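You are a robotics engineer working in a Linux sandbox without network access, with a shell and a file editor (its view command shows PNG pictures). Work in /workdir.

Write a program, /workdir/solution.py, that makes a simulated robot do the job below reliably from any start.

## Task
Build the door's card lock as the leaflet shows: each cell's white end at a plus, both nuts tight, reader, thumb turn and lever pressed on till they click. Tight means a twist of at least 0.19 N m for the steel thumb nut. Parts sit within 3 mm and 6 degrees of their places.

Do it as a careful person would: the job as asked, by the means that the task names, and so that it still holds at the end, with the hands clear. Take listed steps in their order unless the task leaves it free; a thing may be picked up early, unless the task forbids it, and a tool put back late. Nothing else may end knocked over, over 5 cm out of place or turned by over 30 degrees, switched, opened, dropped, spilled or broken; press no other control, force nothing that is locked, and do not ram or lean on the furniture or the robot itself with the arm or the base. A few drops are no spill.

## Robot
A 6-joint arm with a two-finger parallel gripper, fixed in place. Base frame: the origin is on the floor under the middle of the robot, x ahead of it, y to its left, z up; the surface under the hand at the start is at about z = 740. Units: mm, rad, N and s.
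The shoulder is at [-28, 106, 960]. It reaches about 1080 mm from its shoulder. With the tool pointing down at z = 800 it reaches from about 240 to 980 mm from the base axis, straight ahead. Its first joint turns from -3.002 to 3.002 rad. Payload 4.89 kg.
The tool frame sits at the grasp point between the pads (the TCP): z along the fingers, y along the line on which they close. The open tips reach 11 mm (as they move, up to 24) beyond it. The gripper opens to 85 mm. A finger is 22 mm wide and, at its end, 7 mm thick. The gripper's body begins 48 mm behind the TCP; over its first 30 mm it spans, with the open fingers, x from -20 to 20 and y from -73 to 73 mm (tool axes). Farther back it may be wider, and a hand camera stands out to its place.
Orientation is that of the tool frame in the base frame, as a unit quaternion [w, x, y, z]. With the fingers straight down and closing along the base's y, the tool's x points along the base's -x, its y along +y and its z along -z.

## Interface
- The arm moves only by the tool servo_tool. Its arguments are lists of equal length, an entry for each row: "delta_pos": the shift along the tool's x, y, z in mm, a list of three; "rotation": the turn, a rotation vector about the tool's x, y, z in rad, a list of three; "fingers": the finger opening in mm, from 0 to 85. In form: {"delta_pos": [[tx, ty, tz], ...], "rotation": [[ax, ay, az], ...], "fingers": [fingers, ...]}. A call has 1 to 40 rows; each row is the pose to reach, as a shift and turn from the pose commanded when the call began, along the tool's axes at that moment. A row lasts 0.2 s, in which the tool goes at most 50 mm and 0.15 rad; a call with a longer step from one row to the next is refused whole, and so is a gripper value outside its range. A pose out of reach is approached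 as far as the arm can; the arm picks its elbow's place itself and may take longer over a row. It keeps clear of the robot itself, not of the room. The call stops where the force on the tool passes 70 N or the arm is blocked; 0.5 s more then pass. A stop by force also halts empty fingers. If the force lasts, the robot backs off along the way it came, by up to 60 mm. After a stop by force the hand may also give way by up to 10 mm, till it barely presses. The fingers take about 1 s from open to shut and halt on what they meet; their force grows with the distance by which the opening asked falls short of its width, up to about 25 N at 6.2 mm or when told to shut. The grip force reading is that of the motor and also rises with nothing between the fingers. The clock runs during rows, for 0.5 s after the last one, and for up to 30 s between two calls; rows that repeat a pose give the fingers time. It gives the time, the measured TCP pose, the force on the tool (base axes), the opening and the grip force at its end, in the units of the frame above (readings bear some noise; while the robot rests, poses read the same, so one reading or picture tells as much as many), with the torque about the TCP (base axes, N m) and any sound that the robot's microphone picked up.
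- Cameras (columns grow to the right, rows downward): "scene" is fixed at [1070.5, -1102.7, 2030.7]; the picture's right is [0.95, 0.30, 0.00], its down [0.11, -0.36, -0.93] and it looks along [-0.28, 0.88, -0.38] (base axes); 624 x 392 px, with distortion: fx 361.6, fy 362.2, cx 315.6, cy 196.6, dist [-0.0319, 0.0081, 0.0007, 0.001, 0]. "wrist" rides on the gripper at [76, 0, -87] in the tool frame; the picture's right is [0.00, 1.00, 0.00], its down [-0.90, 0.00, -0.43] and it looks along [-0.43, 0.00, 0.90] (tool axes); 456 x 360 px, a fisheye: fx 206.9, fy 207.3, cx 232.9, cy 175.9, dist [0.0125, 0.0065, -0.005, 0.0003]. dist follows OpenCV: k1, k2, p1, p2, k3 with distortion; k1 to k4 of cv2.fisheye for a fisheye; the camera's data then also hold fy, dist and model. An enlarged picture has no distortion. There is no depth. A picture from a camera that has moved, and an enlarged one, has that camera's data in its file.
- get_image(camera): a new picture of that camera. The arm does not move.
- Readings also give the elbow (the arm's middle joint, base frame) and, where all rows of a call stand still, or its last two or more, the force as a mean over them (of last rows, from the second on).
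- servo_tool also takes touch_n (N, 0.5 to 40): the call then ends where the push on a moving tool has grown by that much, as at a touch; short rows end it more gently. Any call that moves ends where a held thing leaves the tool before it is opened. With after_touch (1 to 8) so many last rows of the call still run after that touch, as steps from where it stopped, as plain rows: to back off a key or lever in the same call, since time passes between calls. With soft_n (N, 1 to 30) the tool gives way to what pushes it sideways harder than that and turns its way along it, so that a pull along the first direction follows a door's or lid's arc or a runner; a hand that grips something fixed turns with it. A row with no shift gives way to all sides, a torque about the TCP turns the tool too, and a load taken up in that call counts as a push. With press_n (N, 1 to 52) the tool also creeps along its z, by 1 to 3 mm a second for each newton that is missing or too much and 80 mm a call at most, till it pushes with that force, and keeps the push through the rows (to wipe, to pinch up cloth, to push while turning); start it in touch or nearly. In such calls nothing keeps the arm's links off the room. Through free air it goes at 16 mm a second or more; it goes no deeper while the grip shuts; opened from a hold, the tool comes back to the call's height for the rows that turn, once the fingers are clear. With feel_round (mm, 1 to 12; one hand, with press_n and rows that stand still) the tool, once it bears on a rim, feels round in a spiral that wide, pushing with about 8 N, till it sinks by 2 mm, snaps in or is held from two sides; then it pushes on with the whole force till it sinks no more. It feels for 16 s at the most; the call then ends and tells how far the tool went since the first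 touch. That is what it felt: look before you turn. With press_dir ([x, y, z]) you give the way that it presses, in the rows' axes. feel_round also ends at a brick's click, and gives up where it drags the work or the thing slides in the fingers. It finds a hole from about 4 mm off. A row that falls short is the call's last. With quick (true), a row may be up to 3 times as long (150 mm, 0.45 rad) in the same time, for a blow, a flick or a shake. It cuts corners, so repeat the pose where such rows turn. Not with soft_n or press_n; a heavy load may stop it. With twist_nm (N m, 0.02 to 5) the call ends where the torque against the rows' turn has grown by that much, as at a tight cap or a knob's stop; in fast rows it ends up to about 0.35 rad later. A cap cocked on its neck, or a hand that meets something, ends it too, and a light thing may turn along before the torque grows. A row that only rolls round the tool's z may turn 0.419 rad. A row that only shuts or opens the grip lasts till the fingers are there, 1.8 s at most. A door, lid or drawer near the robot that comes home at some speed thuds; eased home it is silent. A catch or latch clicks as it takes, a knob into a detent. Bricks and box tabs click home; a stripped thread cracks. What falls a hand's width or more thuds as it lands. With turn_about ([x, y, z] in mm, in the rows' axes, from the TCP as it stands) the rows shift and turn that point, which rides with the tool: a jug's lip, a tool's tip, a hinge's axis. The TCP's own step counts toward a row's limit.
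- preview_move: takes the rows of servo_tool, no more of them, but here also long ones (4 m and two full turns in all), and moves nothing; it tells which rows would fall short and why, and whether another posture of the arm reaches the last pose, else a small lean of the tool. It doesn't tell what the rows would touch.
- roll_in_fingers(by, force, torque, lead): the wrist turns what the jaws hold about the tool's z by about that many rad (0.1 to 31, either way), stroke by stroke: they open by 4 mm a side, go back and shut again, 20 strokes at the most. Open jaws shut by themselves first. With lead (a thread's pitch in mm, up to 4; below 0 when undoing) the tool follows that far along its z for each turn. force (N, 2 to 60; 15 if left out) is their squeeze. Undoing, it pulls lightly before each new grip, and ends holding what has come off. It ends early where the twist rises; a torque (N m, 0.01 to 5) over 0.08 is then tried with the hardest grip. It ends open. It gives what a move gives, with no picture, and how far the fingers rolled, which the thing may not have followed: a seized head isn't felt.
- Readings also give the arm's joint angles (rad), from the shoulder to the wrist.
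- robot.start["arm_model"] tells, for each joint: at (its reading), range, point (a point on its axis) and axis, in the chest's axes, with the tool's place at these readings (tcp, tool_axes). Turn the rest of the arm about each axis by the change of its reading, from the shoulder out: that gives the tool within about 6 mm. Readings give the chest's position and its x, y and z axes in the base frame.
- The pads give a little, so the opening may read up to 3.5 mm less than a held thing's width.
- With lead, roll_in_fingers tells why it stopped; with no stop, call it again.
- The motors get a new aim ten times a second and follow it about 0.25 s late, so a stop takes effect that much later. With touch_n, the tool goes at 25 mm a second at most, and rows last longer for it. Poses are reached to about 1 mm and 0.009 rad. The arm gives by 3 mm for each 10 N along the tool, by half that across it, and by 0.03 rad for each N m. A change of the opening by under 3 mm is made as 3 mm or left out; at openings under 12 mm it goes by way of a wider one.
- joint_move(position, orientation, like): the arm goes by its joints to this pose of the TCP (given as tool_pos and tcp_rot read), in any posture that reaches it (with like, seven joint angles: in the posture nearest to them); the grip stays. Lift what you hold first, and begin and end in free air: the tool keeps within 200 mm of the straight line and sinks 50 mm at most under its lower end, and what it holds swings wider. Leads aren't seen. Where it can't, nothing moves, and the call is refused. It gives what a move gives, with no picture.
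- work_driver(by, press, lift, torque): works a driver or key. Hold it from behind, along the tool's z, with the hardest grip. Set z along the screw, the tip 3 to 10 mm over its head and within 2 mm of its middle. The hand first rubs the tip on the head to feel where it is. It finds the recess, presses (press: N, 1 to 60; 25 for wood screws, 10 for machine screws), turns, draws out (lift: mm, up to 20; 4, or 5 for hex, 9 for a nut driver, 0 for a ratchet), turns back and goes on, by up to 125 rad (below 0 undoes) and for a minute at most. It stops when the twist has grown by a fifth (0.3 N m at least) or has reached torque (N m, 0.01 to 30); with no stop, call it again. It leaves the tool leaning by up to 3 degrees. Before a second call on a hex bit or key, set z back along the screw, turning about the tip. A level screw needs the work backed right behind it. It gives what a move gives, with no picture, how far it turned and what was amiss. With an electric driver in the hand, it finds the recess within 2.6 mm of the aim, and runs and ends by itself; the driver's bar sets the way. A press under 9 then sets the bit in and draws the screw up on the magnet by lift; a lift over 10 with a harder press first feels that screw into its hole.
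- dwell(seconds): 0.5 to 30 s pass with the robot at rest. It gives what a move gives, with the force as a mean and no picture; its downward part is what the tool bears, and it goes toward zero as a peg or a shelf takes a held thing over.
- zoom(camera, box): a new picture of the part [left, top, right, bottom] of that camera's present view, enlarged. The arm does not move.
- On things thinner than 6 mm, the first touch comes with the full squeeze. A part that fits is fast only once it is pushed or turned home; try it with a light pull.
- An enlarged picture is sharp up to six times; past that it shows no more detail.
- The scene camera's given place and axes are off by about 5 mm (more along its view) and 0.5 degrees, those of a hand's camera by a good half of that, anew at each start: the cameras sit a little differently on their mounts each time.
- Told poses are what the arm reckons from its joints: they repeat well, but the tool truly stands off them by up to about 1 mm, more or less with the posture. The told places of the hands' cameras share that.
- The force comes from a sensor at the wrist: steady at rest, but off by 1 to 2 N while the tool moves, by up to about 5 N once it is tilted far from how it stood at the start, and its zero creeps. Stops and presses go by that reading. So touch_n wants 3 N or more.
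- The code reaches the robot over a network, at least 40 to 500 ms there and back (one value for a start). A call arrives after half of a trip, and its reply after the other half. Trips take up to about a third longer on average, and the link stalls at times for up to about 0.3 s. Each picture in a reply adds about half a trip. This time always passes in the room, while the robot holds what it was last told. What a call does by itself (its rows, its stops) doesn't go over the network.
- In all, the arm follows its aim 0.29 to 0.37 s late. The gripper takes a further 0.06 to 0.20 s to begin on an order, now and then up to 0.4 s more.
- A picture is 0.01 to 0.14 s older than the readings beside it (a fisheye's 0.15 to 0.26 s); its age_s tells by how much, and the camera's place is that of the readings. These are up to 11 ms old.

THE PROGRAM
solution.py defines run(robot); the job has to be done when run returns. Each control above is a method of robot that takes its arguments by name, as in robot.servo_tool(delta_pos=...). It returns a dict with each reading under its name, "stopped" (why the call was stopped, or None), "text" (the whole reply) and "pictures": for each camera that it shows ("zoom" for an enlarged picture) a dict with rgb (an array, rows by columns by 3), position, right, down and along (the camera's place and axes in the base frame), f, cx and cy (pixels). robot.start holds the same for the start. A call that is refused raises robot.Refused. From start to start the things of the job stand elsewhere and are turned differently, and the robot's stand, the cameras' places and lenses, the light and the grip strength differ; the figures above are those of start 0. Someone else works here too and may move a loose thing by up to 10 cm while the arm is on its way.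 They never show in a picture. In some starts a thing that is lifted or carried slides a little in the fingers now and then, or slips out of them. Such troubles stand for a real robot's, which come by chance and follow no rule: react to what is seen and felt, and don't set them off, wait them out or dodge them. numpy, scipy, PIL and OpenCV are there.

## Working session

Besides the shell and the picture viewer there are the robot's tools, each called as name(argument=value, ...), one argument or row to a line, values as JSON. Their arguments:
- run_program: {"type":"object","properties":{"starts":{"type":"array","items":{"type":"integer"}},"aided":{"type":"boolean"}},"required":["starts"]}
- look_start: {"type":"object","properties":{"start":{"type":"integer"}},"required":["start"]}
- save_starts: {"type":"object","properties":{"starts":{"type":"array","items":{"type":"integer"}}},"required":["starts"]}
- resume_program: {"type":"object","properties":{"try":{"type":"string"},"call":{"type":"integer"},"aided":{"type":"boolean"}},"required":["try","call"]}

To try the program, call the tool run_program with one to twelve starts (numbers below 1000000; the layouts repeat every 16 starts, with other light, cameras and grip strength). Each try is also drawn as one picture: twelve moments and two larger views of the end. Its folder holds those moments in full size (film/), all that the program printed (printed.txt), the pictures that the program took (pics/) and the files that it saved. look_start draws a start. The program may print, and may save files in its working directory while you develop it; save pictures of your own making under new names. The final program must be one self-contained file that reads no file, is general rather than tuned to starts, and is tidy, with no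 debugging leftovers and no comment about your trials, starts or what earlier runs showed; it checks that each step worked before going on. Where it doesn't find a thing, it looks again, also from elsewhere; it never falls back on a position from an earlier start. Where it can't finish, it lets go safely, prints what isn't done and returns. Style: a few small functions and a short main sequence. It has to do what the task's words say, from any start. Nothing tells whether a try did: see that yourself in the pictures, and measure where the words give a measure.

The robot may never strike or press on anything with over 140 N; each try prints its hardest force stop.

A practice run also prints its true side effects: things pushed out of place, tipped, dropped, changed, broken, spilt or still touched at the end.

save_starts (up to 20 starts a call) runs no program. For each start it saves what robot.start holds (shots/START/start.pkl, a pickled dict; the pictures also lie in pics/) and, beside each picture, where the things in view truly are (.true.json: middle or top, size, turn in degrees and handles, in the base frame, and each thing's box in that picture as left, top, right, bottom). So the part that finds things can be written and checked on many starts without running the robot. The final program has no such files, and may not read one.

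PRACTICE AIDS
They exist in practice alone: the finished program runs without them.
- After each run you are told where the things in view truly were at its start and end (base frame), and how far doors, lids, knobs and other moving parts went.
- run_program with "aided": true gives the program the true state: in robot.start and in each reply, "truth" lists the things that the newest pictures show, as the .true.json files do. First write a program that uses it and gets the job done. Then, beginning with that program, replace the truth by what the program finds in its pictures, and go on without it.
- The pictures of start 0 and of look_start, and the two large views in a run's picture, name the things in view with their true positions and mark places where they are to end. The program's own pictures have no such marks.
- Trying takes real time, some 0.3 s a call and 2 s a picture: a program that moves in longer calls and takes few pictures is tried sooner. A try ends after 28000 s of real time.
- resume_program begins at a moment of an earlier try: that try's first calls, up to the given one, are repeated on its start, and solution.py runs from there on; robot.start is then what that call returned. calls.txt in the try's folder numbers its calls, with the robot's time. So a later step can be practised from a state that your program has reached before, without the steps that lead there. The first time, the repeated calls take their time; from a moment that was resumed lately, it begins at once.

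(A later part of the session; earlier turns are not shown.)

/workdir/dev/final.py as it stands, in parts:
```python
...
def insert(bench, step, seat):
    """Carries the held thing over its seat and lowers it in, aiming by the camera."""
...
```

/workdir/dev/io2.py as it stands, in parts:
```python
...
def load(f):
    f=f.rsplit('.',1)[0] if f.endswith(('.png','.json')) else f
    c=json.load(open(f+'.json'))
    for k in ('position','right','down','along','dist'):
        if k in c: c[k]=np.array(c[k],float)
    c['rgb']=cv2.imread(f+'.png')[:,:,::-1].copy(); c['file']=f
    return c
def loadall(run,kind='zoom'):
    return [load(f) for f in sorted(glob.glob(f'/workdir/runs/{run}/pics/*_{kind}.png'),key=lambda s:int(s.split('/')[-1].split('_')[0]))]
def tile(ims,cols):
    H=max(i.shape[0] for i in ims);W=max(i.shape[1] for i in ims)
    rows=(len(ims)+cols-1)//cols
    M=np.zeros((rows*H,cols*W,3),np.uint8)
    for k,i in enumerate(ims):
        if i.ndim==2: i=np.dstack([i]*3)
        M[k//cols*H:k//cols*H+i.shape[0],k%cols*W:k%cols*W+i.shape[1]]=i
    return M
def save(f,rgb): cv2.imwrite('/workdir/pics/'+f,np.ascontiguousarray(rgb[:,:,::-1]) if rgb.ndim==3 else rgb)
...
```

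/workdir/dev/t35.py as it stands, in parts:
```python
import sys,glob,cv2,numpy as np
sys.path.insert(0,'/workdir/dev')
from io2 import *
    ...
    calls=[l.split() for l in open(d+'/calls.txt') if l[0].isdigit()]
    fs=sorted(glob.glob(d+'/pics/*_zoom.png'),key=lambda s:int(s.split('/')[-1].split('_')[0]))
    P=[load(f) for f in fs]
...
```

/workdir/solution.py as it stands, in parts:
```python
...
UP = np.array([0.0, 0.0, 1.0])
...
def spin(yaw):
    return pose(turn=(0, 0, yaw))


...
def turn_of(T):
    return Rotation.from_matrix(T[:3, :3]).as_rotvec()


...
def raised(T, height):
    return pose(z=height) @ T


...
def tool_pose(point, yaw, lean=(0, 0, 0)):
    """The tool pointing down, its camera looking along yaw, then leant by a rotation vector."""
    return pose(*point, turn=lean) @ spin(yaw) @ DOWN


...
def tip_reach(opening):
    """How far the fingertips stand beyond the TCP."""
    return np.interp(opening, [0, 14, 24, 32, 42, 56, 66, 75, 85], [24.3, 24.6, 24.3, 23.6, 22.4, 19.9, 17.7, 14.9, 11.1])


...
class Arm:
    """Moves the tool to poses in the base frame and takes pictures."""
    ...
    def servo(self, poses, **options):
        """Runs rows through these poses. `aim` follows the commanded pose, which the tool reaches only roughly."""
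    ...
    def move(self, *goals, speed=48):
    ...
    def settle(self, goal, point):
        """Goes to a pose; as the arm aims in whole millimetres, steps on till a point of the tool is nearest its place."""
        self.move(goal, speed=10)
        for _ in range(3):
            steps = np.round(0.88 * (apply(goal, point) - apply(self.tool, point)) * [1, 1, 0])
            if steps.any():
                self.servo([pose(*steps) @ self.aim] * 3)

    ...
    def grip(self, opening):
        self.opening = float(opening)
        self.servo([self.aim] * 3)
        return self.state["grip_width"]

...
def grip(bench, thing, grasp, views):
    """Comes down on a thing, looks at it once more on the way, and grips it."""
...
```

resume_program(
  try="045_start200",
  call=432,
  aided=true,
)

```text
start 200: the program ran to its end; ended at 1535 s after 108 calls; force stops 0; side effects: none; picture: runs/048_start200/film.png
truly, at the start (base frame, mm): spring cassette middle [475.0, 406.0, 746.0], turned 87.0 degrees; clutch motor middle [658.0, 288.0, 750.0], turned -111.0 degrees; circuit board middle [219.0, 520.0, 746.0], turned -169.0 degrees; cell holder middle [340.0, 590.0, 745.0], turned 58.0 degrees; green cell middle [462.0, 633.0, 751.0], turned 48.0 degrees; lock cover middle [394.0, 355.0, 754.0], turned 137.0 degrees; nylon bush middle [396.0, 473.0, 744.0], turned 1.0 degrees; steel thumb nut middle [419.0, 571.0, 747.0], turned -75.0 degrees; steel thumb nut middle [454.0, 495.0, 747.0], turned 162.0 degrees; card reader middle [686.0, 93.0, 747.0], turned -141.0 degrees; thumb turn middle [548.0, 349.0, 754.0], turned -119.0 degrees; lever handle middle [810.0, 206.0, 791.0], turned -30.0 degrees; zero button middle [131.0,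 682.0, 751.0], turned -32.0 degrees; one button middle [92.0, 721.0, 751.0], turned -49.0 degrees; red service button middle [173.0, 725.0, 751.0], turned -43.0 degrees
truly, at the end (base frame, mm): lock cover middle [605.0, 477.0, 795.0], turned -45.0 degrees; nylon bush middle [644.0, 437.0, 813.0], turned -44.0 degrees; steel thumb nut middle [708.0, 374.0, 816.0], turned 133.0 degrees; card reader middle [540.0, 543.0, 814.0], turned 135.0 degrees; thumb turn middle [680.0, 402.0, 823.0], turned 135.0 degrees; lever handle middle [608.0, 402.0, 839.0], turned -45.0 degrees; spindle block middle [777.0, 237.0, 767.0], turned -30.0 degrees; leaflet middle [798.0, 565.0, 873.0], turned -50.0 degrees; conditioner bottle middle [986.0, 138.0, 804.0], turned -37.0 degrees; body wash bottle middle [894.0, 60.0, 804.0], turned -44.0 degrees
[501.0, 581.0, 816.0] 26.9 twist, true yaw: [(0, -42.0), (0.09, 26.9, -42), (0.08, 26.9, -42), (0.07, 26.9, -42), (0.04, 26.4, -42), (0.02, 26.4, -42), (0.0, 25.9, -42), (-0.02, 25.6, -42), (-0.05, 25.6, -42), (0.1, 25.3, -42), (0.2, 24.8, -42), (0.38, 25.3, -42), (0.36, 25.6, -43), (0.42, 25.6, -43), (0.42, 25.9, -43), (0.42, 25.9, -43), (0.44, 26.4, -44), (0.38, 26.4, -44), (0.38, 26.9, -44), (0.43, 26.9, -44), (0.45, 26.9, -44), (0.44, 26.9, -44), (0.43, 26.9, -44)]
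[708.0, 374.0, 816.0] 26.9 twist, true yaw: [(0, 136.0), (0.12, 26.9, 135), (0.11, 26.9, 135), (0.1, 26.9, 135), (0.07, 26.9, 135), (0.04, 26.4, 135), (0.04, 26.4, 135), (0.0, 25.9, 135), (0.01, 25.9, 135), (-0.06, 25.6, 135), (-0.05, 25.3, 136), (0.15, 24.8, 135), (0.23, 25.3, 135), (0.24, 25.3, 135), (0.23, 25.6, 134), (0.21, 25.9, 134), (0.23, 25.9, 134), (0.21, 26.4, 134), (0.18, 26.4, 133), (0.2, 26.4, 133), (0.17, 26.9, 133), (0.14, 26.9, 133), (0.13, 26.9, 133)]
```

```bash
cd /workdir; grep -n roll_in runs/045_start200/calls.txt | tail -2; cp final_045.py solution.py; cat >> solution.py <<'EOF'


def run(robot):
    robot.start = {**robot.start, 'pictures': robot.get_image(camera='wrist')['pictures']}
    arm = Arm(robot)
    arm.grip(38)
    arm.move(raised(arm.aim, 90))
    for c, y0 in (((501, 581, 816), -42), ((708, 374, 816), 135)):
        c = np.array(c, float)
        def yaw():
            return min([t for t in robot.get_image(camera="wrist")["truth"] if "nut" in t["name"]], key=lambda t: norm(t["centre"] - c))["yaw"]
        out = []
        for k, twist in enumerate((0.15, 0.2, 0.25, 0.3, 0.35, 0.4)):
            tool = tool_pose(c + (tip_reach(26) - 3) * UP, np.radians(-42 - 22.5 if y0 < 0 else -45 - 22.5))
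            if not k:
                arm.move(raised(tool, 90)); arm.move(raised(tool, 15))
            arm.settle(tool, (0, 0, 0))
            before = yaw()
            zero = arm.state["ft_torque"][2]
            w = arm.grip(0)
            held = arm.state["ft_torque"][2] - zero
            start = arm.tool
            stopped = arm.servo([arm.aim @ spin(0.005 * (j + 1)) for j in range(30)], twist_nm=twist)
            print(c, "limit", twist, "width", w, "twist at grip %.2f" % held, "stopped", bool(stopped), "turned %.3f" % turn_of(inv(start) @ arm.tool)[2],
                  "twist at end %.2f" % (arm.state["ft_torque"][2] - zero), "yaw", before, end=" -> ")
            arm.grip(38)
            print(yaw())
        arm.move(raised(arm.aim, 90))
EOF
```

```text
332:332 1149.2 s roll_in_fingers
333:333 1184.7 s roll_in_fingers
```

resume_program(
  try="045_start200",
  call=333,
  aided=true,
)

```text
start 200: the program ran to its end; ended at 1306 s after 81 calls; force stops 0; side effects: none; picture: runs/049_start200/film.png
truly, at the start (base frame, mm): spring cassette middle [475.0, 406.0, 746.0], turned 87.0 degrees; clutch motor middle [658.0, 288.0, 750.0], turned -111.0 degrees; circuit board middle [219.0, 520.0, 746.0], turned -169.0 degrees; cell holder middle [340.0, 590.0, 745.0], turned 58.0 degrees; green cell middle [462.0, 633.0, 751.0], turned 48.0 degrees; lock cover middle [394.0, 355.0, 754.0], turned 137.0 degrees; nylon bush middle [396.0, 473.0, 744.0], turned 1.0 degrees; steel thumb nut middle [419.0, 571.0, 747.0], turned -75.0 degrees; steel thumb nut middle [454.0, 495.0, 747.0], turned 162.0 degrees; card reader middle [686.0, 93.0, 747.0], turned -141.0 degrees; thumb turn middle [548.0, 349.0, 754.0], turned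 -119.0 degrees; lever handle middle [810.0, 206.0, 791.0], turned -30.0 degrees; zero button middle [131.0, 682.0, 751.0], turned -32.0 degrees; one button middle [92.0, 721.0, 751.0], turned -49.0 degrees; red service button middle [173.0, 725.0, 751.0], turned -43.0 degrees
truly, at the end (base frame, mm): long spindle middle [644.0, 438.0, 797.0], turned 45.0 degrees; short spindle middle [680.0, 402.0, 791.0], turned 45.0 degrees; spring cassette middle [644.0, 438.0, 796.0], turned 45.0 degrees; cell holder middle [540.0, 542.0, 788.0], turned -45.0 degrees; green cell middle [559.0, 523.0, 793.0], turned -135.0 degrees; green cell middle [521.0, 562.0, 793.0], turned 45.0 degrees; green cell middle [534.0, 549.0, 793.0], turned -135.0 degrees; green cell middle [546.0, 536.0, 793.0], turned 45.0 degrees; lock cover middle [605.0, 477.0, 795.0], turned -45.0 degrees; nylon bush middle [396.0, 473.0, 744.0], turned 1.0 degrees; steel thumb nut middle [708.0, 374.0, 816.0], turned 134.0 degrees; card reader middle [686.0, 93.0, 747.0], turned -141.0 degrees; thumb turn middle [548.0, 349.0, 754.0], turned -119.0 degrees; lever handle middle [810.0, 206.0, 791.0], turned -30.0 degrees; spindle block middle [777.0, 237.0, 767.0], turned -30.0 degrees; leaflet middle [798.0, 565.0, 873.0], turned -50.0 degrees
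[501. 581. 816.] limit 0.15 width 24.8 twist at grip -0.02 stopped True turned 0.002 twist at end 0.00 yaw -42.0 -> -42.0
[501. 581. 816.] limit 0.2 width 24.8 twist at grip -0.02 stopped True turned 0.009 twist at end -0.11 yaw -42.0 -> -42.0
[501. 581. 816.] limit 0.25 width 24.8 twist at grip 0.03 stopped True turned 0.010 twist at end -0.07 yaw -42.0 -> -42.0
[501. 581. 816.] limit 0.3 width 24.8 twist at grip 0.02 stopped True turned 0.021 twist at end -0.01 yaw -42.0 -> -42.0
[501. 581. 816.] limit 0.35 width 24.8 twist at grip 0.01 stopped True turned 0.041 twist at end -0.02 yaw -42.0 -> -43.0
[501. 581. 816.] limit 0.4 width 25.3 twist at grip -0.04 stopped True turned 0.074 twist at end 0.00 yaw -43.0 -> -44.0
[708. 374. 816.] limit 0.15 width 24.8 twist at grip -0.01 stopped True turned -0.000 twist at end 0.00 yaw 135.0 -> 135.0
[708. 374. 816.] limit 0.2 width 24.8 twist at grip -0.01 stopped True turned 0.002 twist at end -0.03 yaw 135.0 -> 135.0
[708. 374. 816.] limit 0.25 width 24.8 twist at grip 0.04 stopped True turned 0.007 twist at end -0.04 yaw 135.0 -> 135.0
[708. 374. 816.] limit 0.3 width 24.8 twist at grip 0.03 stopped True turned 0.007 twist at end -0.04 yaw 135.0 -> 135.0
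[708. 374. 816.] limit 0.35 width 24.8 twist at grip 0.02 stopped True turned 0.029 twist at end 0.02 yaw 135.0 -> 135.0
[708. 374. 816.] limit 0.4 width 24.8 twist at grip -0.01 stopped True turned 0.046 twist at end -0.01 yaw 135.0 -> 134.0
```

```bash
cd /workdir; cp final_045.py solution.py; cmp solution.py dev/final.py && echo same
```

```text
same
```

run_program(
  starts=[212,213,214,215,216,217,218,219,220,221,222,223],
  aided=false,
)

```text
start 212: the program ran to its end; ended at 1495 s after 453 calls; force stops 0; side effects: none; picture: runs/050_start212/film.png
truly, at the start (base frame, mm): long spindle middle [875.0, 405.0, 783.0], turned -38.0 degrees; spring cassette middle [623.0, 446.0, 746.0], turned 161.0 degrees; clutch motor middle [799.0, 259.0, 750.0], turned -82.0 degrees; circuit board middle [381.0, 574.0, 746.0], turned 116.0 degrees; cell holder middle [280.0, 631.0, 745.0], turned 136.0 degrees; green cell middle [422.0, 860.0, 747.0], turned 163.0 degrees; green cell middle [494.0, 685.0, 751.0], turned 156.0 degrees; green cell middle [526.0, 770.0, 747.0], turned -114.0 degrees; lock cover middle [532.0, 412.0, 754.0], turned -44.0 degrees; nylon bush middle [545.0, 281.0, 744.0], turned -169.0 degrees; steel thumb nut middle [477.0, 569.0, 747.0], turned 51.0 degrees; steel thumb nut middle [518.0, 539.0, 747.0], turned 14.0 degrees; card reader middle [708.0, 199.0, 747.0], turned 49.0 degrees; thumb turn middle [722.0, 342.0, 754.0], turned 143.0 degrees; lever handle middle [913.0, 310.0, 791.0], turned -38.0 degrees; zero button middle [202.0, 753.0, 751.0], turned -32.0 degrees
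truly, at the end (base frame, mm): lock cover middle [675.0, 548.0, 795.0], turned -45.0 degrees; nylon bush middle [715.0, 508.0, 813.0], turned 152.0 degrees; steel thumb nut middle [572.0, 651.0, 816.0], turned 74.0 degrees; steel thumb nut middle [779.0, 445.0, 816.0], turned 46.0 degrees; card reader middle [610.0, 613.0, 813.0], turned -45.0 degrees; thumb turn middle [750.0, 473.0, 823.0], turned 135.0 degrees; lever handle middle [679.0, 472.0, 839.0], turned -45.0 degrees; leaflet middle [823.0, 696.0, 873.0], turned -45.0 degrees; spindle block middle [885.0, 345.0, 767.0], turned -38.0 degrees; cell rest middle [449.0, 722.0, 744.0], turned -42.0 degrees
cell: the cell is not where it was
The lock is built.

start 213: the program ran to its end; ended at 1543 s after 457 calls; force stops 0; side effects: none; picture: runs/050_start213/film.png
truly, at the start (base frame, mm): long spindle middle [845.0, 419.0, 783.0], turned -41.0 degrees; spring cassette middle [992.0, 403.0, 746.0], turned 98.0 degrees; clutch motor middle [692.0, 363.0, 750.0], turned 65.0 degrees; circuit board middle [472.0, 623.0, 746.0], turned 40.0 degrees; cell holder middle [581.0, 849.0, 745.0], turned 74.0 degrees; green cell middle [436.0, 903.0, 747.0], turned 139.0 degrees; green cell middle [385.0, 606.0, 747.0], turned -105.0 degrees; green cell middle [552.0, 701.0, 747.0], turned 56.0 degrees; lock cover middle [498.0, 404.0, 754.0], turned -45.0 degrees; nylon bush middle [799.0, 252.0, 744.0], turned -48.0 degrees; steel thumb nut middle [530.0, 549.0, 747.0], turned -90.0 degrees; steel thumb nut middle [673.0, 443.0, 747.0], turned 32.0 degrees; card reader middle [736.0, 170.0, 747.0], turned 6.0 degrees; thumb turn middle [632.0, 395.0, 754.0], turned -89.0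 degrees; lever handle middle [880.0, 323.0, 791.0], turned -41.0 degrees; zero button middle [202.0, 753.0, 751.0], turned -32.0 degrees
truly, at the end (base frame, mm): lock cover middle [675.0, 549.0, 795.0], turned -45.0 degrees; nylon bush middle [714.0, 509.0, 813.0], turned -91.0 degrees; steel thumb nut middle [779.0, 445.0, 816.0], turned -107.0 degrees; steel thumb nut middle [572.0, 651.0, 816.0], turned -18.0 degrees; card reader middle [610.0, 614.0, 813.0], turned -45.0 degrees; thumb turn middle [750.0, 473.0, 823.0], turned 135.0 degrees; lever handle middle [679.0, 472.0, 839.0], turned -45.0 degrees; leaflet middle [813.0, 678.0, 873.0], turned -47.0 degrees; spindle block middle [853.0, 359.0, 767.0], turned -41.0 degrees; cell rest middle [484.0, 753.0, 744.0], turned -45.0 degrees
The lock is built.

start 214: the program ran to its end; ended at 1414 s after 433 calls; force stops 0; side effects: none; picture: runs/050_start214/film.png
truly, at the start (base frame, mm): long spindle middle [202.0, -752.0, 783.0], turned -122.0 degrees; short spindle middle [180.0, -789.0, 777.0], turned -122.0 degrees; spring cassette middle [109.0, -682.0, 746.0], turned -108.0 degrees; clutch motor middle [251.0, -844.0, 750.0], turned -125.0 degrees; circuit board middle [517.0, -186.0, 746.0], turned -123.0 degrees; cell holder middle [440.0, -297.0, 745.0], turned -176.0 degrees; green cell middle [759.0, -463.0, 747.0], turned -123.0 degrees; green cell middle [669.0, -502.0, 747.0], turned -146.0 degrees; green cell middle [637.0, -454.0, 747.0], turned -6.0 degrees; green cell middle [537.0, -417.0, 751.0], turned -45.0 degrees; lock cover middle [204.0, -414.0, 754.0], turned -128.0 degrees; nylon bush middle [477.0, -375.0, 744.0], turned -54.0 degrees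; steel thumb nut middle [368.0, -393.0, 747.0], turned -158.0 degrees; steel thumb nut middle [282.0, -482.0, 747.0], turned 86.0 degrees; card reader middle [-24.0, -619.0, 747.0], turned 36.0 degrees; thumb turn middle [229.0, -542.0, 754.0], turned 131.0 degrees
truly, at the end (base frame, mm): lock cover middle [372.0, -569.0, 795.0], turned -135.0 degrees; nylon bush middle [332.0, -609.0, 813.0], turned 179.0 degrees; steel thumb nut middle [268.0, -672.0, 816.0], turned -165.0 degrees; steel thumb nut middle [474.0, -466.0, 816.0], turned 112.0 degrees; card reader middle [437.0, -504.0, 813.0], turned -135.0 degrees; thumb turn middle [296.0, -644.0, 823.0], turned 45.0 degrees; lever handle middle [296.0, -573.0, 839.0], turned -135.0 degrees; leaflet middle [519.0, -717.0, 873.0], turned -135.0 degrees; spindle block middle [144.0, -769.0, 767.0], turned -122.0 degrees; cell rest middle [576.0, -378.0, 744.0], turned -135.0 degrees
The lock is built.

start 215: the program ran to its end; ended at 1514 s after 442 calls; force stops 0; side effects: none; picture: runs/050_start215/film.png
truly, at the start (base frame, mm): long spindle middle [694.0, -336.0, 783.0], turned -81.0 degrees; short spindle middle [701.0, -379.0, 777.0], turned -81.0 degrees; spring cassette middle [530.0, -405.0, 746.0], turned 114.0 degrees; clutch motor middle [533.0, -283.0, 750.0], turned 72.0 degrees; circuit board middle [508.0, 255.0, 746.0], turned -172.0 degrees; cell holder middle [503.0, 151.0, 745.0], turned 75.0 degrees; green cell middle [651.0, 199.0, 747.0], turned -55.0 degrees; green cell middle [809.0, 199.0, 747.0], turned 26.0 degrees; green cell middle [714.0, 93.0, 747.0], turned -180.0 degrees; green cell middle [793.0, 77.0, 747.0], turned 131.0 degrees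; lock cover middle [495.0, -71.0, 754.0], turned -88.0 degrees; nylon bush middle [584.0, 145.0, 744.0], turned -75.0 degrees; steel thumb nut middle [628.0, 72.0, 747.0], turned 137.0 degrees; steel thumb nut middle [600.0, -125.0, 747.0], turned -66.0 degrees; card reader middle [448.0, -413.0, 747.0], turned -87.0 degrees; thumb turn middle [611.0, -253.0, 754.0], turned 83.0 degrees
truly, at the end (base frame, mm): lock cover middle [715.0, -89.0, 795.0], turned -90.0 degrees; nylon bush middle [715.0, -145.0, 813.0], turned -120.0 degrees; steel thumb nut middle [715.0, -236.0, 816.0], turned 84.0 degrees; steel thumb nut middle [715.0, 56.0, 816.0], turned -61.0 degrees; card reader middle [715.0, 3.0, 813.0], turned -90.0 degrees; thumb turn middle [715.0, -196.0, 823.0], turned -90.0 degrees; lever handle middle [664.0, -146.0, 839.0], turned -90.0 degrees; leaflet middle [924.0, -90.0, 873.0], turned -90.0 degrees; spindle block middle [661.0, -387.0, 767.0], turned -81.0 degrees; cell rest middle [724.0, 205.0, 744.0], turned -82.0 degrees
The lock is built.

start 216: the program ran to its end; ended at 1487 s after 451 calls; force stops 0; side effects: none; picture: runs/050_start216/film.png
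truly, at the start (base frame, mm): long spindle middle [758.0, 295.0, 783.0], turned -30.0 degrees; spring cassette middle [475.0, 406.0, 746.0], turned 87.0 degrees; clutch motor middle [658.0, 288.0, 750.0], turned -111.0 degrees; circuit board middle [219.0, 520.0, 746.0], turned -169.0 degrees; cell holder middle [340.0, 590.0, 745.0], turned 58.0 degrees; green cell middle [555.0, 807.0, 747.0], turned 73.0 degrees; green cell middle [556.0, 721.0, 747.0], turned 54.0 degrees; green cell middle [434.0, 658.0, 751.0], turned 48.0 degrees; green cell middle [462.0, 633.0, 751.0], turned 48.0 degrees; lock cover middle [394.0, 355.0, 754.0], turned 137.0 degrees; nylon bush middle [396.0, 473.0, 744.0], turned 1.0 degrees; steel thumb nut middle [419.0, 571.0, 747.0], turned -75.0 degrees; steel thumb nut middle [454.0, 495.0, 747.0], turned 162.0 degrees; card reader middle [686.0, 93.0, 747.0], turned -141.0 degrees; thumb turn middle [548.0, 349.0, 754.0], turned -119.0 degrees; lever handle middle [810.0, 206.0, 791.0], turned -30.0 degrees
truly, at the end (base frame, mm): lock cover middle [605.0, 477.0, 795.0], turned -45.0 degrees; nylon bush middle [644.0, 437.0, 813.0], turned -38.0 degrees; steel thumb nut middle [501.0, 581.0, 816.0], turned -44.0 degrees; steel thumb nut middle [708.0, 374.0, 816.0], turned 135.0 degrees; card reader middle [539.0, 542.0, 813.0], turned 135.0 degrees; thumb turn middle [680.0, 402.0, 823.0], turned 136.0 degrees; lever handle middle [608.0, 402.0, 839.0], turned -45.0 degrees; leaflet middle [798.0, 565.0, 873.0], turned -50.0 degrees; spindle block middle [777.0, 237.0, 767.0], turned -30.0 degrees; cell rest middle [421.0, 669.0, 744.0], turned -42.0 degrees
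spring cassette: the spring cassette is not where it was
The lock is built.

start 217: the program ran to its end; ended at 1416 s after 438 calls; force stops 0; side effects: none; picture: runs/050_start217/film.png
truly, at the start (base frame, mm): long spindle middle [891.0, 345.0, 783.0], turned -47.0 degrees; spring cassette middle [775.0, 223.0, 746.0], turned 112.0 degrees; clutch motor middle [930.0, 163.0, 750.0], turned 60.0 degrees; circuit board middle [302.0, 640.0, 746.0], turned -28.0 degrees; cell holder middle [432.0, 545.0, 745.0], turned 35.0 degrees; lock cover middle [498.0, 324.0, 754.0], turned -39.0 degrees; nylon bush middle [665.0, 104.0, 744.0], turned -35.0 degrees; steel thumb nut middle [484.0, 460.0, 747.0], turned 121.0 degrees; steel thumb nut middle [610.0, 363.0, 747.0], turned 76.0 degrees; card reader middle [810.0, 127.0, 747.0], turned 77.0 degrees; thumb turn middle [693.0, 280.0, 754.0], turned 130.0 degrees; lever handle middle [915.0, 245.0, 791.0], turned -47.0 degrees; black name tab middle [940.0, -99.0, 759.0], turned -45.0 degrees
truly, at the end (base frame, mm): lock cover middle [676.0, 478.0, 795.0], turned -45.0 degrees; nylon bush middle [715.0, 438.0, 813.0], turned -74.0 degrees; steel thumb nut middle [779.0, 374.0, 816.0], turned 133.0 degrees; steel thumb nut middle [572.0, 581.0, 816.0], turned 107.0 degrees; card reader middle [611.0, 543.0, 813.0], turned -45.0 degrees; thumb turn middle [750.0, 402.0, 823.0], turned -45.0 degrees; lever handle middle [679.0, 402.0, 839.0], turned -45.0 degrees; leaflet middle [819.0, 631.0, 873.0], turned -46.0 degrees; spindle block middle [892.0, 284.0, 767.0], turned -47.0 degrees; cell rest middle [484.0, 682.0, 744.0], turned -45.0 degrees
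The lock is built.

start 218: the program ran to its end; ended at 1729 s after 474 calls; force stops 0; side effects: none; picture: runs/050_start218/film.png
truly, at the start (base frame, mm): spring cassette middle [594.0, 339.0, 746.0], turned -20.0 degrees; clutch motor middle [700.0, 562.0, 750.0], turned 127.0 degrees; circuit board middle [205.0, 621.0, 746.0], turned -102.0 degrees; cell holder middle [231.0, 739.0, 745.0], turned 97.0 degrees; green cell middle [369.0, 678.0, 747.0], turned -101.0 degrees; green cell middle [422.0, 870.0, 747.0], turned -116.0 degrees; green cell middle [529.0, 901.0, 747.0], turned 145.0 degrees; green cell middle [502.0, 706.0, 747.0], turned 37.0 degrees; lock cover middle [368.0, 437.0, 754.0], turned 130.0 degrees; nylon bush middle [462.0, 464.0, 744.0], turned 52.0 degrees; steel thumb nut middle [360.0, 582.0, 747.0], turned 174.0 degrees; steel thumb nut middle [465.0, 544.0, 747.0], turned 98.0 degrees; card reader middle [697.0, 274.0, 747.0], turned -32.0 degrees; thumb turn middle [553.0, 427.0, 754.0], turned 48.0 degrees; lever handle middle [833.0, 337.0, 791.0], turned -35.0 degrees; cell rest middle [414.0, 753.0, 744.0], turned -45.0 degrees
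truly, at the end (base frame, mm): lock cover middle [605.0, 548.0, 795.0], turned -45.0 degrees; nylon bush middle [645.0, 509.0, 813.0], turned 45.0 degrees; steel thumb nut middle [501.0, 651.0, 816.0], turned -139.0 degrees; steel thumb nut middle [708.0, 445.0, 816.0], turned 65.0 degrees; card reader middle [539.0, 613.0, 813.0], turned -45.0 degrees; thumb turn middle [680.0, 473.0, 823.0], turned -45.0 degrees; lever handle middle [608.0, 472.0, 839.0], turned -45.0 degrees; leaflet middle [752.0, 696.0, 873.0], turned -45.0 degrees; spindle block middle [803.0, 370.0, 767.0], turned -35.0 degrees; cell rest middle [414.0, 753.0, 744.0], turned -45.0 degrees
The lock is built.

start 219: the program ran to its end; ended at 1399 s after 424 calls; force stops 0; side effects: none; picture: runs/050_start219/film.png
truly, at the start (base frame, mm): long spindle middle [905.0, 332.0, 783.0], turned -40.0 degrees; spring cassette middle [713.0, 271.0, 746.0], turned -2.0 degrees; clutch motor middle [644.0, 139.0, 750.0], turned 61.0 degrees; circuit board middle [266.0, 623.0, 746.0], turned 1.0 degrees; cell holder middle [410.0, 559.0, 745.0], turned -48.0 degrees; green cell middle [417.0, 776.0, 747.0], turned -82.0 degrees; green cell middle [495.0, 770.0, 747.0], turned 70.0 degrees; green cell middle [529.0, 744.0, 747.0], turned 139.0 degrees; green cell middle [506.0, 619.0, 751.0], turned 44.0 degrees; lock cover middle [530.0, 332.0, 754.0], turned -44.0 degrees; nylon bush middle [528.0, 228.0, 744.0], turned -7.0 degrees; steel thumb nut middle [538.0, 484.0, 747.0], turned -126.0 degrees; steel thumb nut middle [591.0, 403.0, 747.0], turned -71.0 degrees; card reader middle [776.0, 134.0, 747.0], turned 31.0 degrees; thumb turn middle [637.0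, 335.0, 754.0], turned 97.0 degrees; lever handle middle [940.0, 235.0, 791.0], turned -40.0 degrees
truly, at the end (base frame, mm): lock cover middle [675.0, 477.0, 795.0], turned -45.0 degrees; nylon bush middle [715.0, 438.0, 813.0], turned -45.0 degrees; steel thumb nut middle [779.0, 374.0, 816.0], turned -167.0 degrees; steel thumb nut middle [572.0, 581.0, 816.0], turned -69.0 degrees; card reader middle [610.0, 542.0, 813.0], turned -45.0 degrees; thumb turn middle [750.0, 402.0, 823.0], turned 135.0 degrees; lever handle middle [679.0, 402.0, 839.0], turned -45.0 degrees; leaflet middle [827.0, 611.0, 873.0], turned -47.0 degrees; spindle block middle [913.0, 271.0, 767.0], turned -40.0 degrees; cell rest middle [467.0, 658.0, 744.0], turned -46.0 degrees
The lock is built.

start 220: the program ran to its end; ended at 2814 s after 637 calls; force stops 0; side effects: none; picture: runs/050_start220/film.png
truly, at the start (base frame, mm): long spindle middle [902.0, 411.0, 783.0], turned -43.0 degrees; spring cassette middle [851.0, 245.0, 746.0], turned -51.0 degrees; clutch motor middle [769.0, 212.0, 750.0], turned 154.0 degrees; circuit board middle [369.0, 578.0, 746.0], turned 122.0 degrees; cell holder middle [298.0, 677.0, 745.0], turned 109.0 degrees; green cell middle [401.0, 845.0, 747.0], turned -61.0 degrees; green cell middle [471.0, 812.0, 747.0], turned -130.0 degrees; green cell middle [461.0, 706.0, 751.0], turned 45.0 degrees; green cell middle [521.0, 716.0, 749.0], turned 39.0 degrees; lock cover middle [536.0, 302.0, 754.0], turned -48.0 degrees; nylon bush middle [630.0, 341.0, 744.0], turned -82.0 degrees; steel thumb nut middle [510.0, 443.0, 747.0], turned -12.0 degrees; steel thumb nut middle [564.0, 386.0, 747.0], turned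 169.0 degrees; card reader middle [701.0, 96.0, 747.0], turned -41.0 degrees; thumb turn middle [684.0, 287.0, 754.0], turned -87.0 degrees; lever handle middle [932.0, 313.0, 791.0], turned -43.0 degrees
truly, at the end (base frame, mm): long spindle middle [679.0, 473.0, 798.0], turned -45.0 degrees; lock cover middle [640.0, 513.0, 795.0], turned -45.0 degrees; nylon bush middle [679.0, 472.0, 813.0], turned -121.0 degrees; steel thumb nut middle [743.0, 409.0, 816.0], turned -38.0 degrees; steel thumb nut middle [537.0, 616.0, 816.0], turned -167.0 degrees; card reader middle [574.0, 578.0, 813.0], turned -45.0 degrees; thumb turn middle [715.0, 438.0, 823.0], turned -45.0 degrees; lever handle middle [661.0, 453.0, 809.0], turned -44.0 degrees; body wash bottle middle [930.0, 95.0, 804.0], turned -44.0 degrees; conditioner bottle middle [1022.0, 173.0, 804.0], turned -37.0 degrees; lotion bottle middle [1029.0, 74.0, 804.0], turned -51.0 degrees; spindle block middle [907.0, 351.0, 767.0], turned -43.0 degrees; blue name tab middle [962.0, -7.0, 759.0], turned -45.0 degrees; green name tab middle [933.0, -35.0, 759.0], turned -45.0 degrees; tab block middle [933.0, -35.0, 747.0], turned -45.0 degrees; black name tab middle [905.0, -64.0, 759.0], turned -45.0 degrees
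lever: the lever does not stand on its place
lever: the lever was not found
lever: the lever was not found
lever: the lever was not found
Stopped: the lever could not be fitted.
Not fitted: lever.

start 221: the program ran to its end; ended at 1389 s after 447 calls; force stops 0; side effects: none; picture: runs/050_start221/film.png
truly, at the start (base frame, mm): long spindle middle [804.0, -246.0, 783.0], turned -82.0 degrees; short spindle middle [809.0, -289.0, 777.0], turned -82.0 degrees; spring cassette middle [633.0, -251.0, 746.0], turned 91.0 degrees; clutch motor middle [556.0, -260.0, 750.0], turned 169.0 degrees; circuit board middle [617.0, 362.0, 746.0], turned 176.0 degrees; cell holder middle [535.0, 211.0, 745.0], turned 159.0 degrees; green cell middle [630.0, 243.0, 747.0], turned 57.0 degrees; green cell middle [723.0, 217.0, 747.0], turned 125.0 degrees; green cell middle [868.0, 208.0, 749.0], turned 155.0 degrees; lock cover middle [548.0, -46.0, 754.0], turned -82.0 degrees; steel thumb nut middle [667.0, 115.0, 747.0], turned -72.0 degrees; steel thumb nut middle [648.0, -63.0, 747.0], turned 93.0 degrees; card reader middle [587.0, -355.0, 747.0], turned -157.0 degrees; thumb turn middle [684.0, -121.0, 754.0], turned 42.0 degrees; lever handle middle [765.0, -341.0, 791.0], turned -82.0 degrees; cell rest middle [809.0, 248.0, 744.0], turned -79.0 degrees
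truly, at the end (base frame, mm): lock cover middle [765.0, -40.0, 795.0], turned -90.0 degrees; nylon bush middle [765.0, -96.0, 813.0], turned 128.0 degrees; steel thumb nut middle [765.0, -186.0, 816.0], turned -86.0 degrees; steel thumb nut middle [765.0, 106.0, 816.0], turned 118.0 degrees; card reader middle [765.0, 52.0, 813.0], turned 89.0 degrees; thumb turn middle [765.0, -146.0, 823.0], turned 90.0 degrees; lever handle middle [714.0, -96.0, 839.0], turned -90.0 degrees; leaflet middle [974.0, -40.0, 873.0], turned -90.0 degrees; spindle block middle [769.0, -296.0, 767.0], turned -82.0 degrees; cell rest middle [809.0, 248.0, 744.0], turned -79.0 degrees
thumb turn: stopped in row 21: the held thing left the tool; the commanded pose is now the measured one
The lock is built.

start 222: the program ran to its end; ended at 1701 s after 495 calls; force stops 0; side effects: none; picture: runs/050_start222/film.png
truly, at the start (base frame, mm): long spindle middle [853.0, 316.0, 783.0], turned -40.0 degrees; short spindle middle [885.0, 288.0, 777.0], turned -40.0 degrees; spring cassette middle [766.0, 173.0, 746.0], turned 63.0 degrees; clutch motor middle [877.0, 126.0, 750.0], turned 113.0 degrees; circuit board middle [466.0, 640.0, 746.0], turned -18.0 degrees; cell holder middle [374.0, 562.0, 745.0], turned 0.0 degrees; green cell middle [625.0, 838.0, 747.0], turned 11.0 degrees; green cell middle [508.0, 730.0, 751.0], turned 45.0 degrees; green cell middle [511.0, 566.0, 747.0], turned -41.0 degrees; green cell middle [634.0, 751.0, 747.0], turned 25.0 degrees; lock cover middle [536.0, 371.0, 754.0], turned -46.0 degrees; nylon bush middle [673.0, 206.0, 744.0], turned 135.0 degrees; steel thumb nut middle [487.0, 516.0, 747.0], turned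 -54.0 degrees; steel thumb nut middle [551.0, 479.0, 747.0], turned 66.0 degrees; card reader middle [806.0, 57.0, 747.0], turned 173.0 degrees; thumb turn middle [668.0, 369.0, 754.0], turned -114.0 degrees
truly, at the end (base frame, mm): lock cover middle [711.0, 513.0, 795.0], turned -45.0 degrees; nylon bush middle [750.0, 473.0, 813.0], turned 90.0 degrees; steel thumb nut middle [607.0, 616.0, 816.0], turned -49.0 degrees; steel thumb nut middle [814.0, 409.0, 816.0], turned 72.0 degrees; card reader middle [646.0, 578.0, 813.0], turned 135.0 degrees; thumb turn middle [786.0, 438.0, 823.0], turned 136.0 degrees; lever handle middle [714.0, 437.0, 839.0], turned -45.0 degrees; leaflet middle [892.0, 643.0, 873.0], turned -45.0 degrees; spindle block middle [860.0, 256.0, 767.0], turned -40.0 degrees; cell rest middle [520.0, 718.0, 744.0], turned -45.0 degrees
clutch motor: the clutch motor is not where it was
The lock is built.

start 223: the program ran to its end; ended at 1494 s after 457 calls; force stops 0; side effects: none; picture: runs/050_start223/film.png
truly, at the start (base frame, mm): spring cassette middle [795.0, 69.0, 746.0], turned -60.0 degrees; clutch motor middle [522.0, 136.0, 750.0], turned -143.0 degrees; circuit board middle [196.0, 480.0, 746.0], turned -92.0 degrees; cell holder middle [337.0, 739.0, 745.0], turned 12.0 degrees; green cell middle [324.0, 556.0, 747.0], turned 59.0 degrees; green cell middle [282.0, 607.0, 747.0], turned -124.0 degrees; green cell middle [438.0, 594.0, 751.0], turned 44.0 degrees; lock cover middle [397.0, 314.0, 754.0], turned -43.0 degrees; nylon bush middle [571.0, 275.0, 744.0], turned -12.0 degrees; steel thumb nut middle [364.0, 482.0, 747.0], turned -161.0 degrees; steel thumb nut middle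 [476.0, 414.0, 747.0], turned 88.0 degrees; card reader middle [672.0, 60.0, 747.0], turned 126.0 degrees; thumb turn middle [561.0, 198.0, 754.0], turned -165.0 degrees; lever handle middle [760.0, 148.0, 791.0], turned -58.0 degrees; zero button middle [131.0, 612.0, 751.0], turned -32.0 degrees; red service button middle [173.0, 654.0, 751.0], turned -43.0 degrees
truly, at the end (base frame, mm): lock cover middle [605.0, 406.0, 795.0], turned -45.0 degrees; nylon bush middle [645.0, 366.0, 813.0], turned -59.0 degrees; steel thumb nut middle [501.0, 510.0, 816.0], turned -132.0 degrees; steel thumb nut middle [708.0, 303.0, 816.0], turned 17.0 degrees; card reader middle [540.0, 472.0, 813.0], turned 135.0 degrees; thumb turn middle [680.0, 332.0, 823.0], turned 135.0 degrees; lever handle middle [608.0, 331.0, 839.0], turned -45.0 degrees; leaflet middle [782.0, 502.0, 873.0], turned -47.0 degrees; spindle block middle [746.0, 191.0, 767.0], turned -58.0 degrees; cell rest middle [427.0, 607.0, 744.0], turned -46.0 degrees
cell holder: the cell holder is not where it was
The lock is built.
```

```bash
cd /workdir; d=runs/050_start220; grep -n roll_in $d/calls.txt | tail -1; cat > dev/t36.py <<'EOF'
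"""t36.py RUN first last [step]: zoom pictures of a final run by call number"""
import sys,glob,cv2,numpy as np
sys.path.insert(0,'/workdir/dev')
from io2 import *
d='/workdir/runs/'+sys.argv[1]
calls=[int(l.split()[0]) for l in open(d+'/calls.txt') if l[0].isdigit() and l.split()[-1]=='zoom']
fs=sorted(glob.glob(d+'/pics/*_zoom.png'),key=lambda s:int(s.split('/')[-1].split('_')[0]))
ims=[]
for c,f in zip(calls,fs):
    if int(sys.argv[2])<=c<=int(sys.argv[3]):
        p=load(f); im=cv2.resize(np.uint8(255*(np.asarray(p['rgb'])[::-1,::-1]/255)**0.75),(340,340),interpolation=cv2.INTER_AREA)
        cv2.putText(im,f"{c} z{p['position'][2]:.0f}",(3,16),0,0.6,(255,255,0),2); ims.append(im)
print(len(calls),len(fs),len(ims))
save('m.png',tile(ims[:12],4))
EOF
awk '{printf "%s:%s:%s ", $1,$2,substr($4,1,1)}' $d/calls.txt | tr ' ' '\n' | sed -n 372,450p | tr '\n' ' '; python dev/t36.py 050_start220 384 432
```

```text
308:308 1205.5 s roll_in_fingers
372:1370.2:s 373:1373.5:s 374:1378.3:s 375:1380.4:s 376:1383.0:s 377:1383.5:z 378:1387.6:s 379:1388.0:z 380:1394.9:s 381:1398.1:s 382:1398.5:z 383:1407.2:s 384:1412.5:s 385:1417.9:s 386:1421.7:s 387:1422.1:z 388:1424.4:s 389:1427.6:s 390:1429.6:s 391:1432.0:s 392:1432.4:z 393:1440.4:s 394:1440.8:z 395:1447.3:s 396:1449.4:s 397:1457.4:s 398:1459.0:s 399:1459.4:z 400:1465.8:s 401:1471.9:s 402:1476.3:s 403:1476.8:z 404:1479.7:s 405:1481.8:s 406:1484.0:s 407:1489.0:s 408:1491.1:s 409:1493.2:s 410:1495.2:s 411:1498.8:s 412:1499.2:z 413:1502.8:s 414:1503.2:z 415:1506.8:s 416:1507.3:z 417:1539.5:s 418:1540.0:z 419:1555.5:s 420:1556.0:z 421:1559.7:s 422:1560.2:z 423:1563.7:s 424:1564.1:z 425:1597.1:s 426:1597.5:z 427:1601.1:s 428:1601.6:z 429:1605.2:s 430:1605.7:z 431:1638.0:s 432:1638.4:z 433:1642.0:s 434:1642.4:z 435:1646.1:s 436:1646.6:z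 437:1682.0:s 438:1687.0:s 439:1687.4:z 440:1691.7:s 441:1692.1:z 442:1696.5:s 443:1696.9:z 444:1702.0:s 445:1702.4:z 446:1707.4:s 447:1707.9:z 448:1714.1:s 449:1714.6:z 450:1719.2:s 232 232 16
```

View /workdir/pics/m.png

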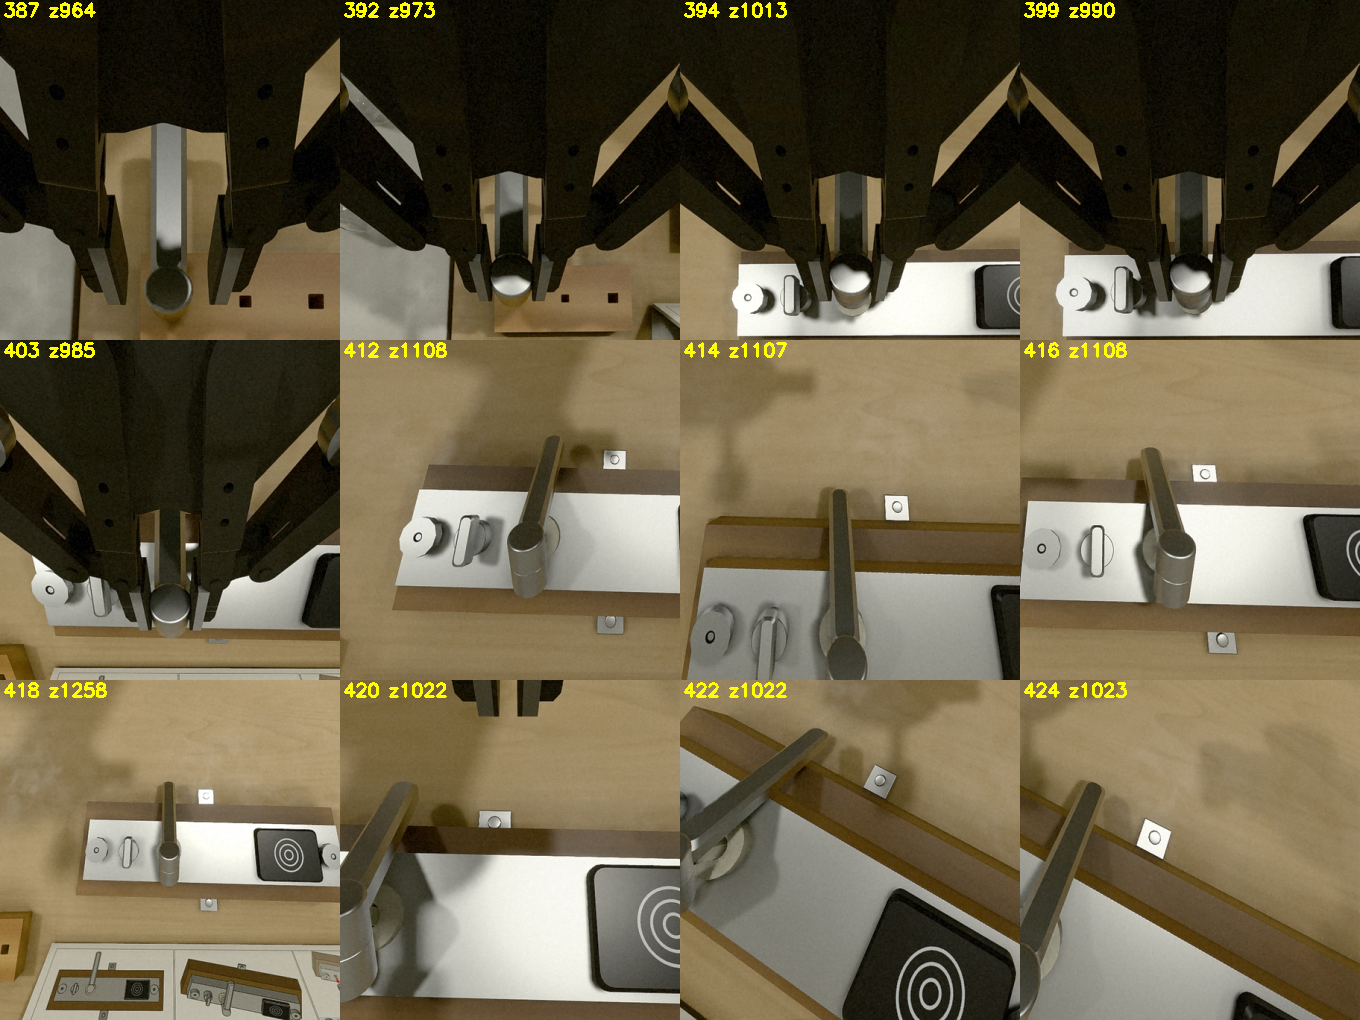

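```bash
cd /workdir && cmp solution.py final_045.py && wc -l dev/p*.py && cat dev/mk.sh && cat runs/050_start220/printed.txt
```

```text
  449 dev/p1.py
   83 dev/p2.py
  163 dev/p3.py
  362 dev/p4.py
  300 dev/p5.py
  281 dev/p6.py
   99 dev/p9.py
 1737 total
#!/bin/bash
cd /workdir; cat dev/p[0-9].py > dev/lock.py; cat dev/lock.py $1 > solution.py
lever: the lever does not stand on its place
lever: the lever was not found
lever: the lever was not found
lever: the lever was not found
Stopped: the lever could not be fitted.
Not fitted: lever.
```

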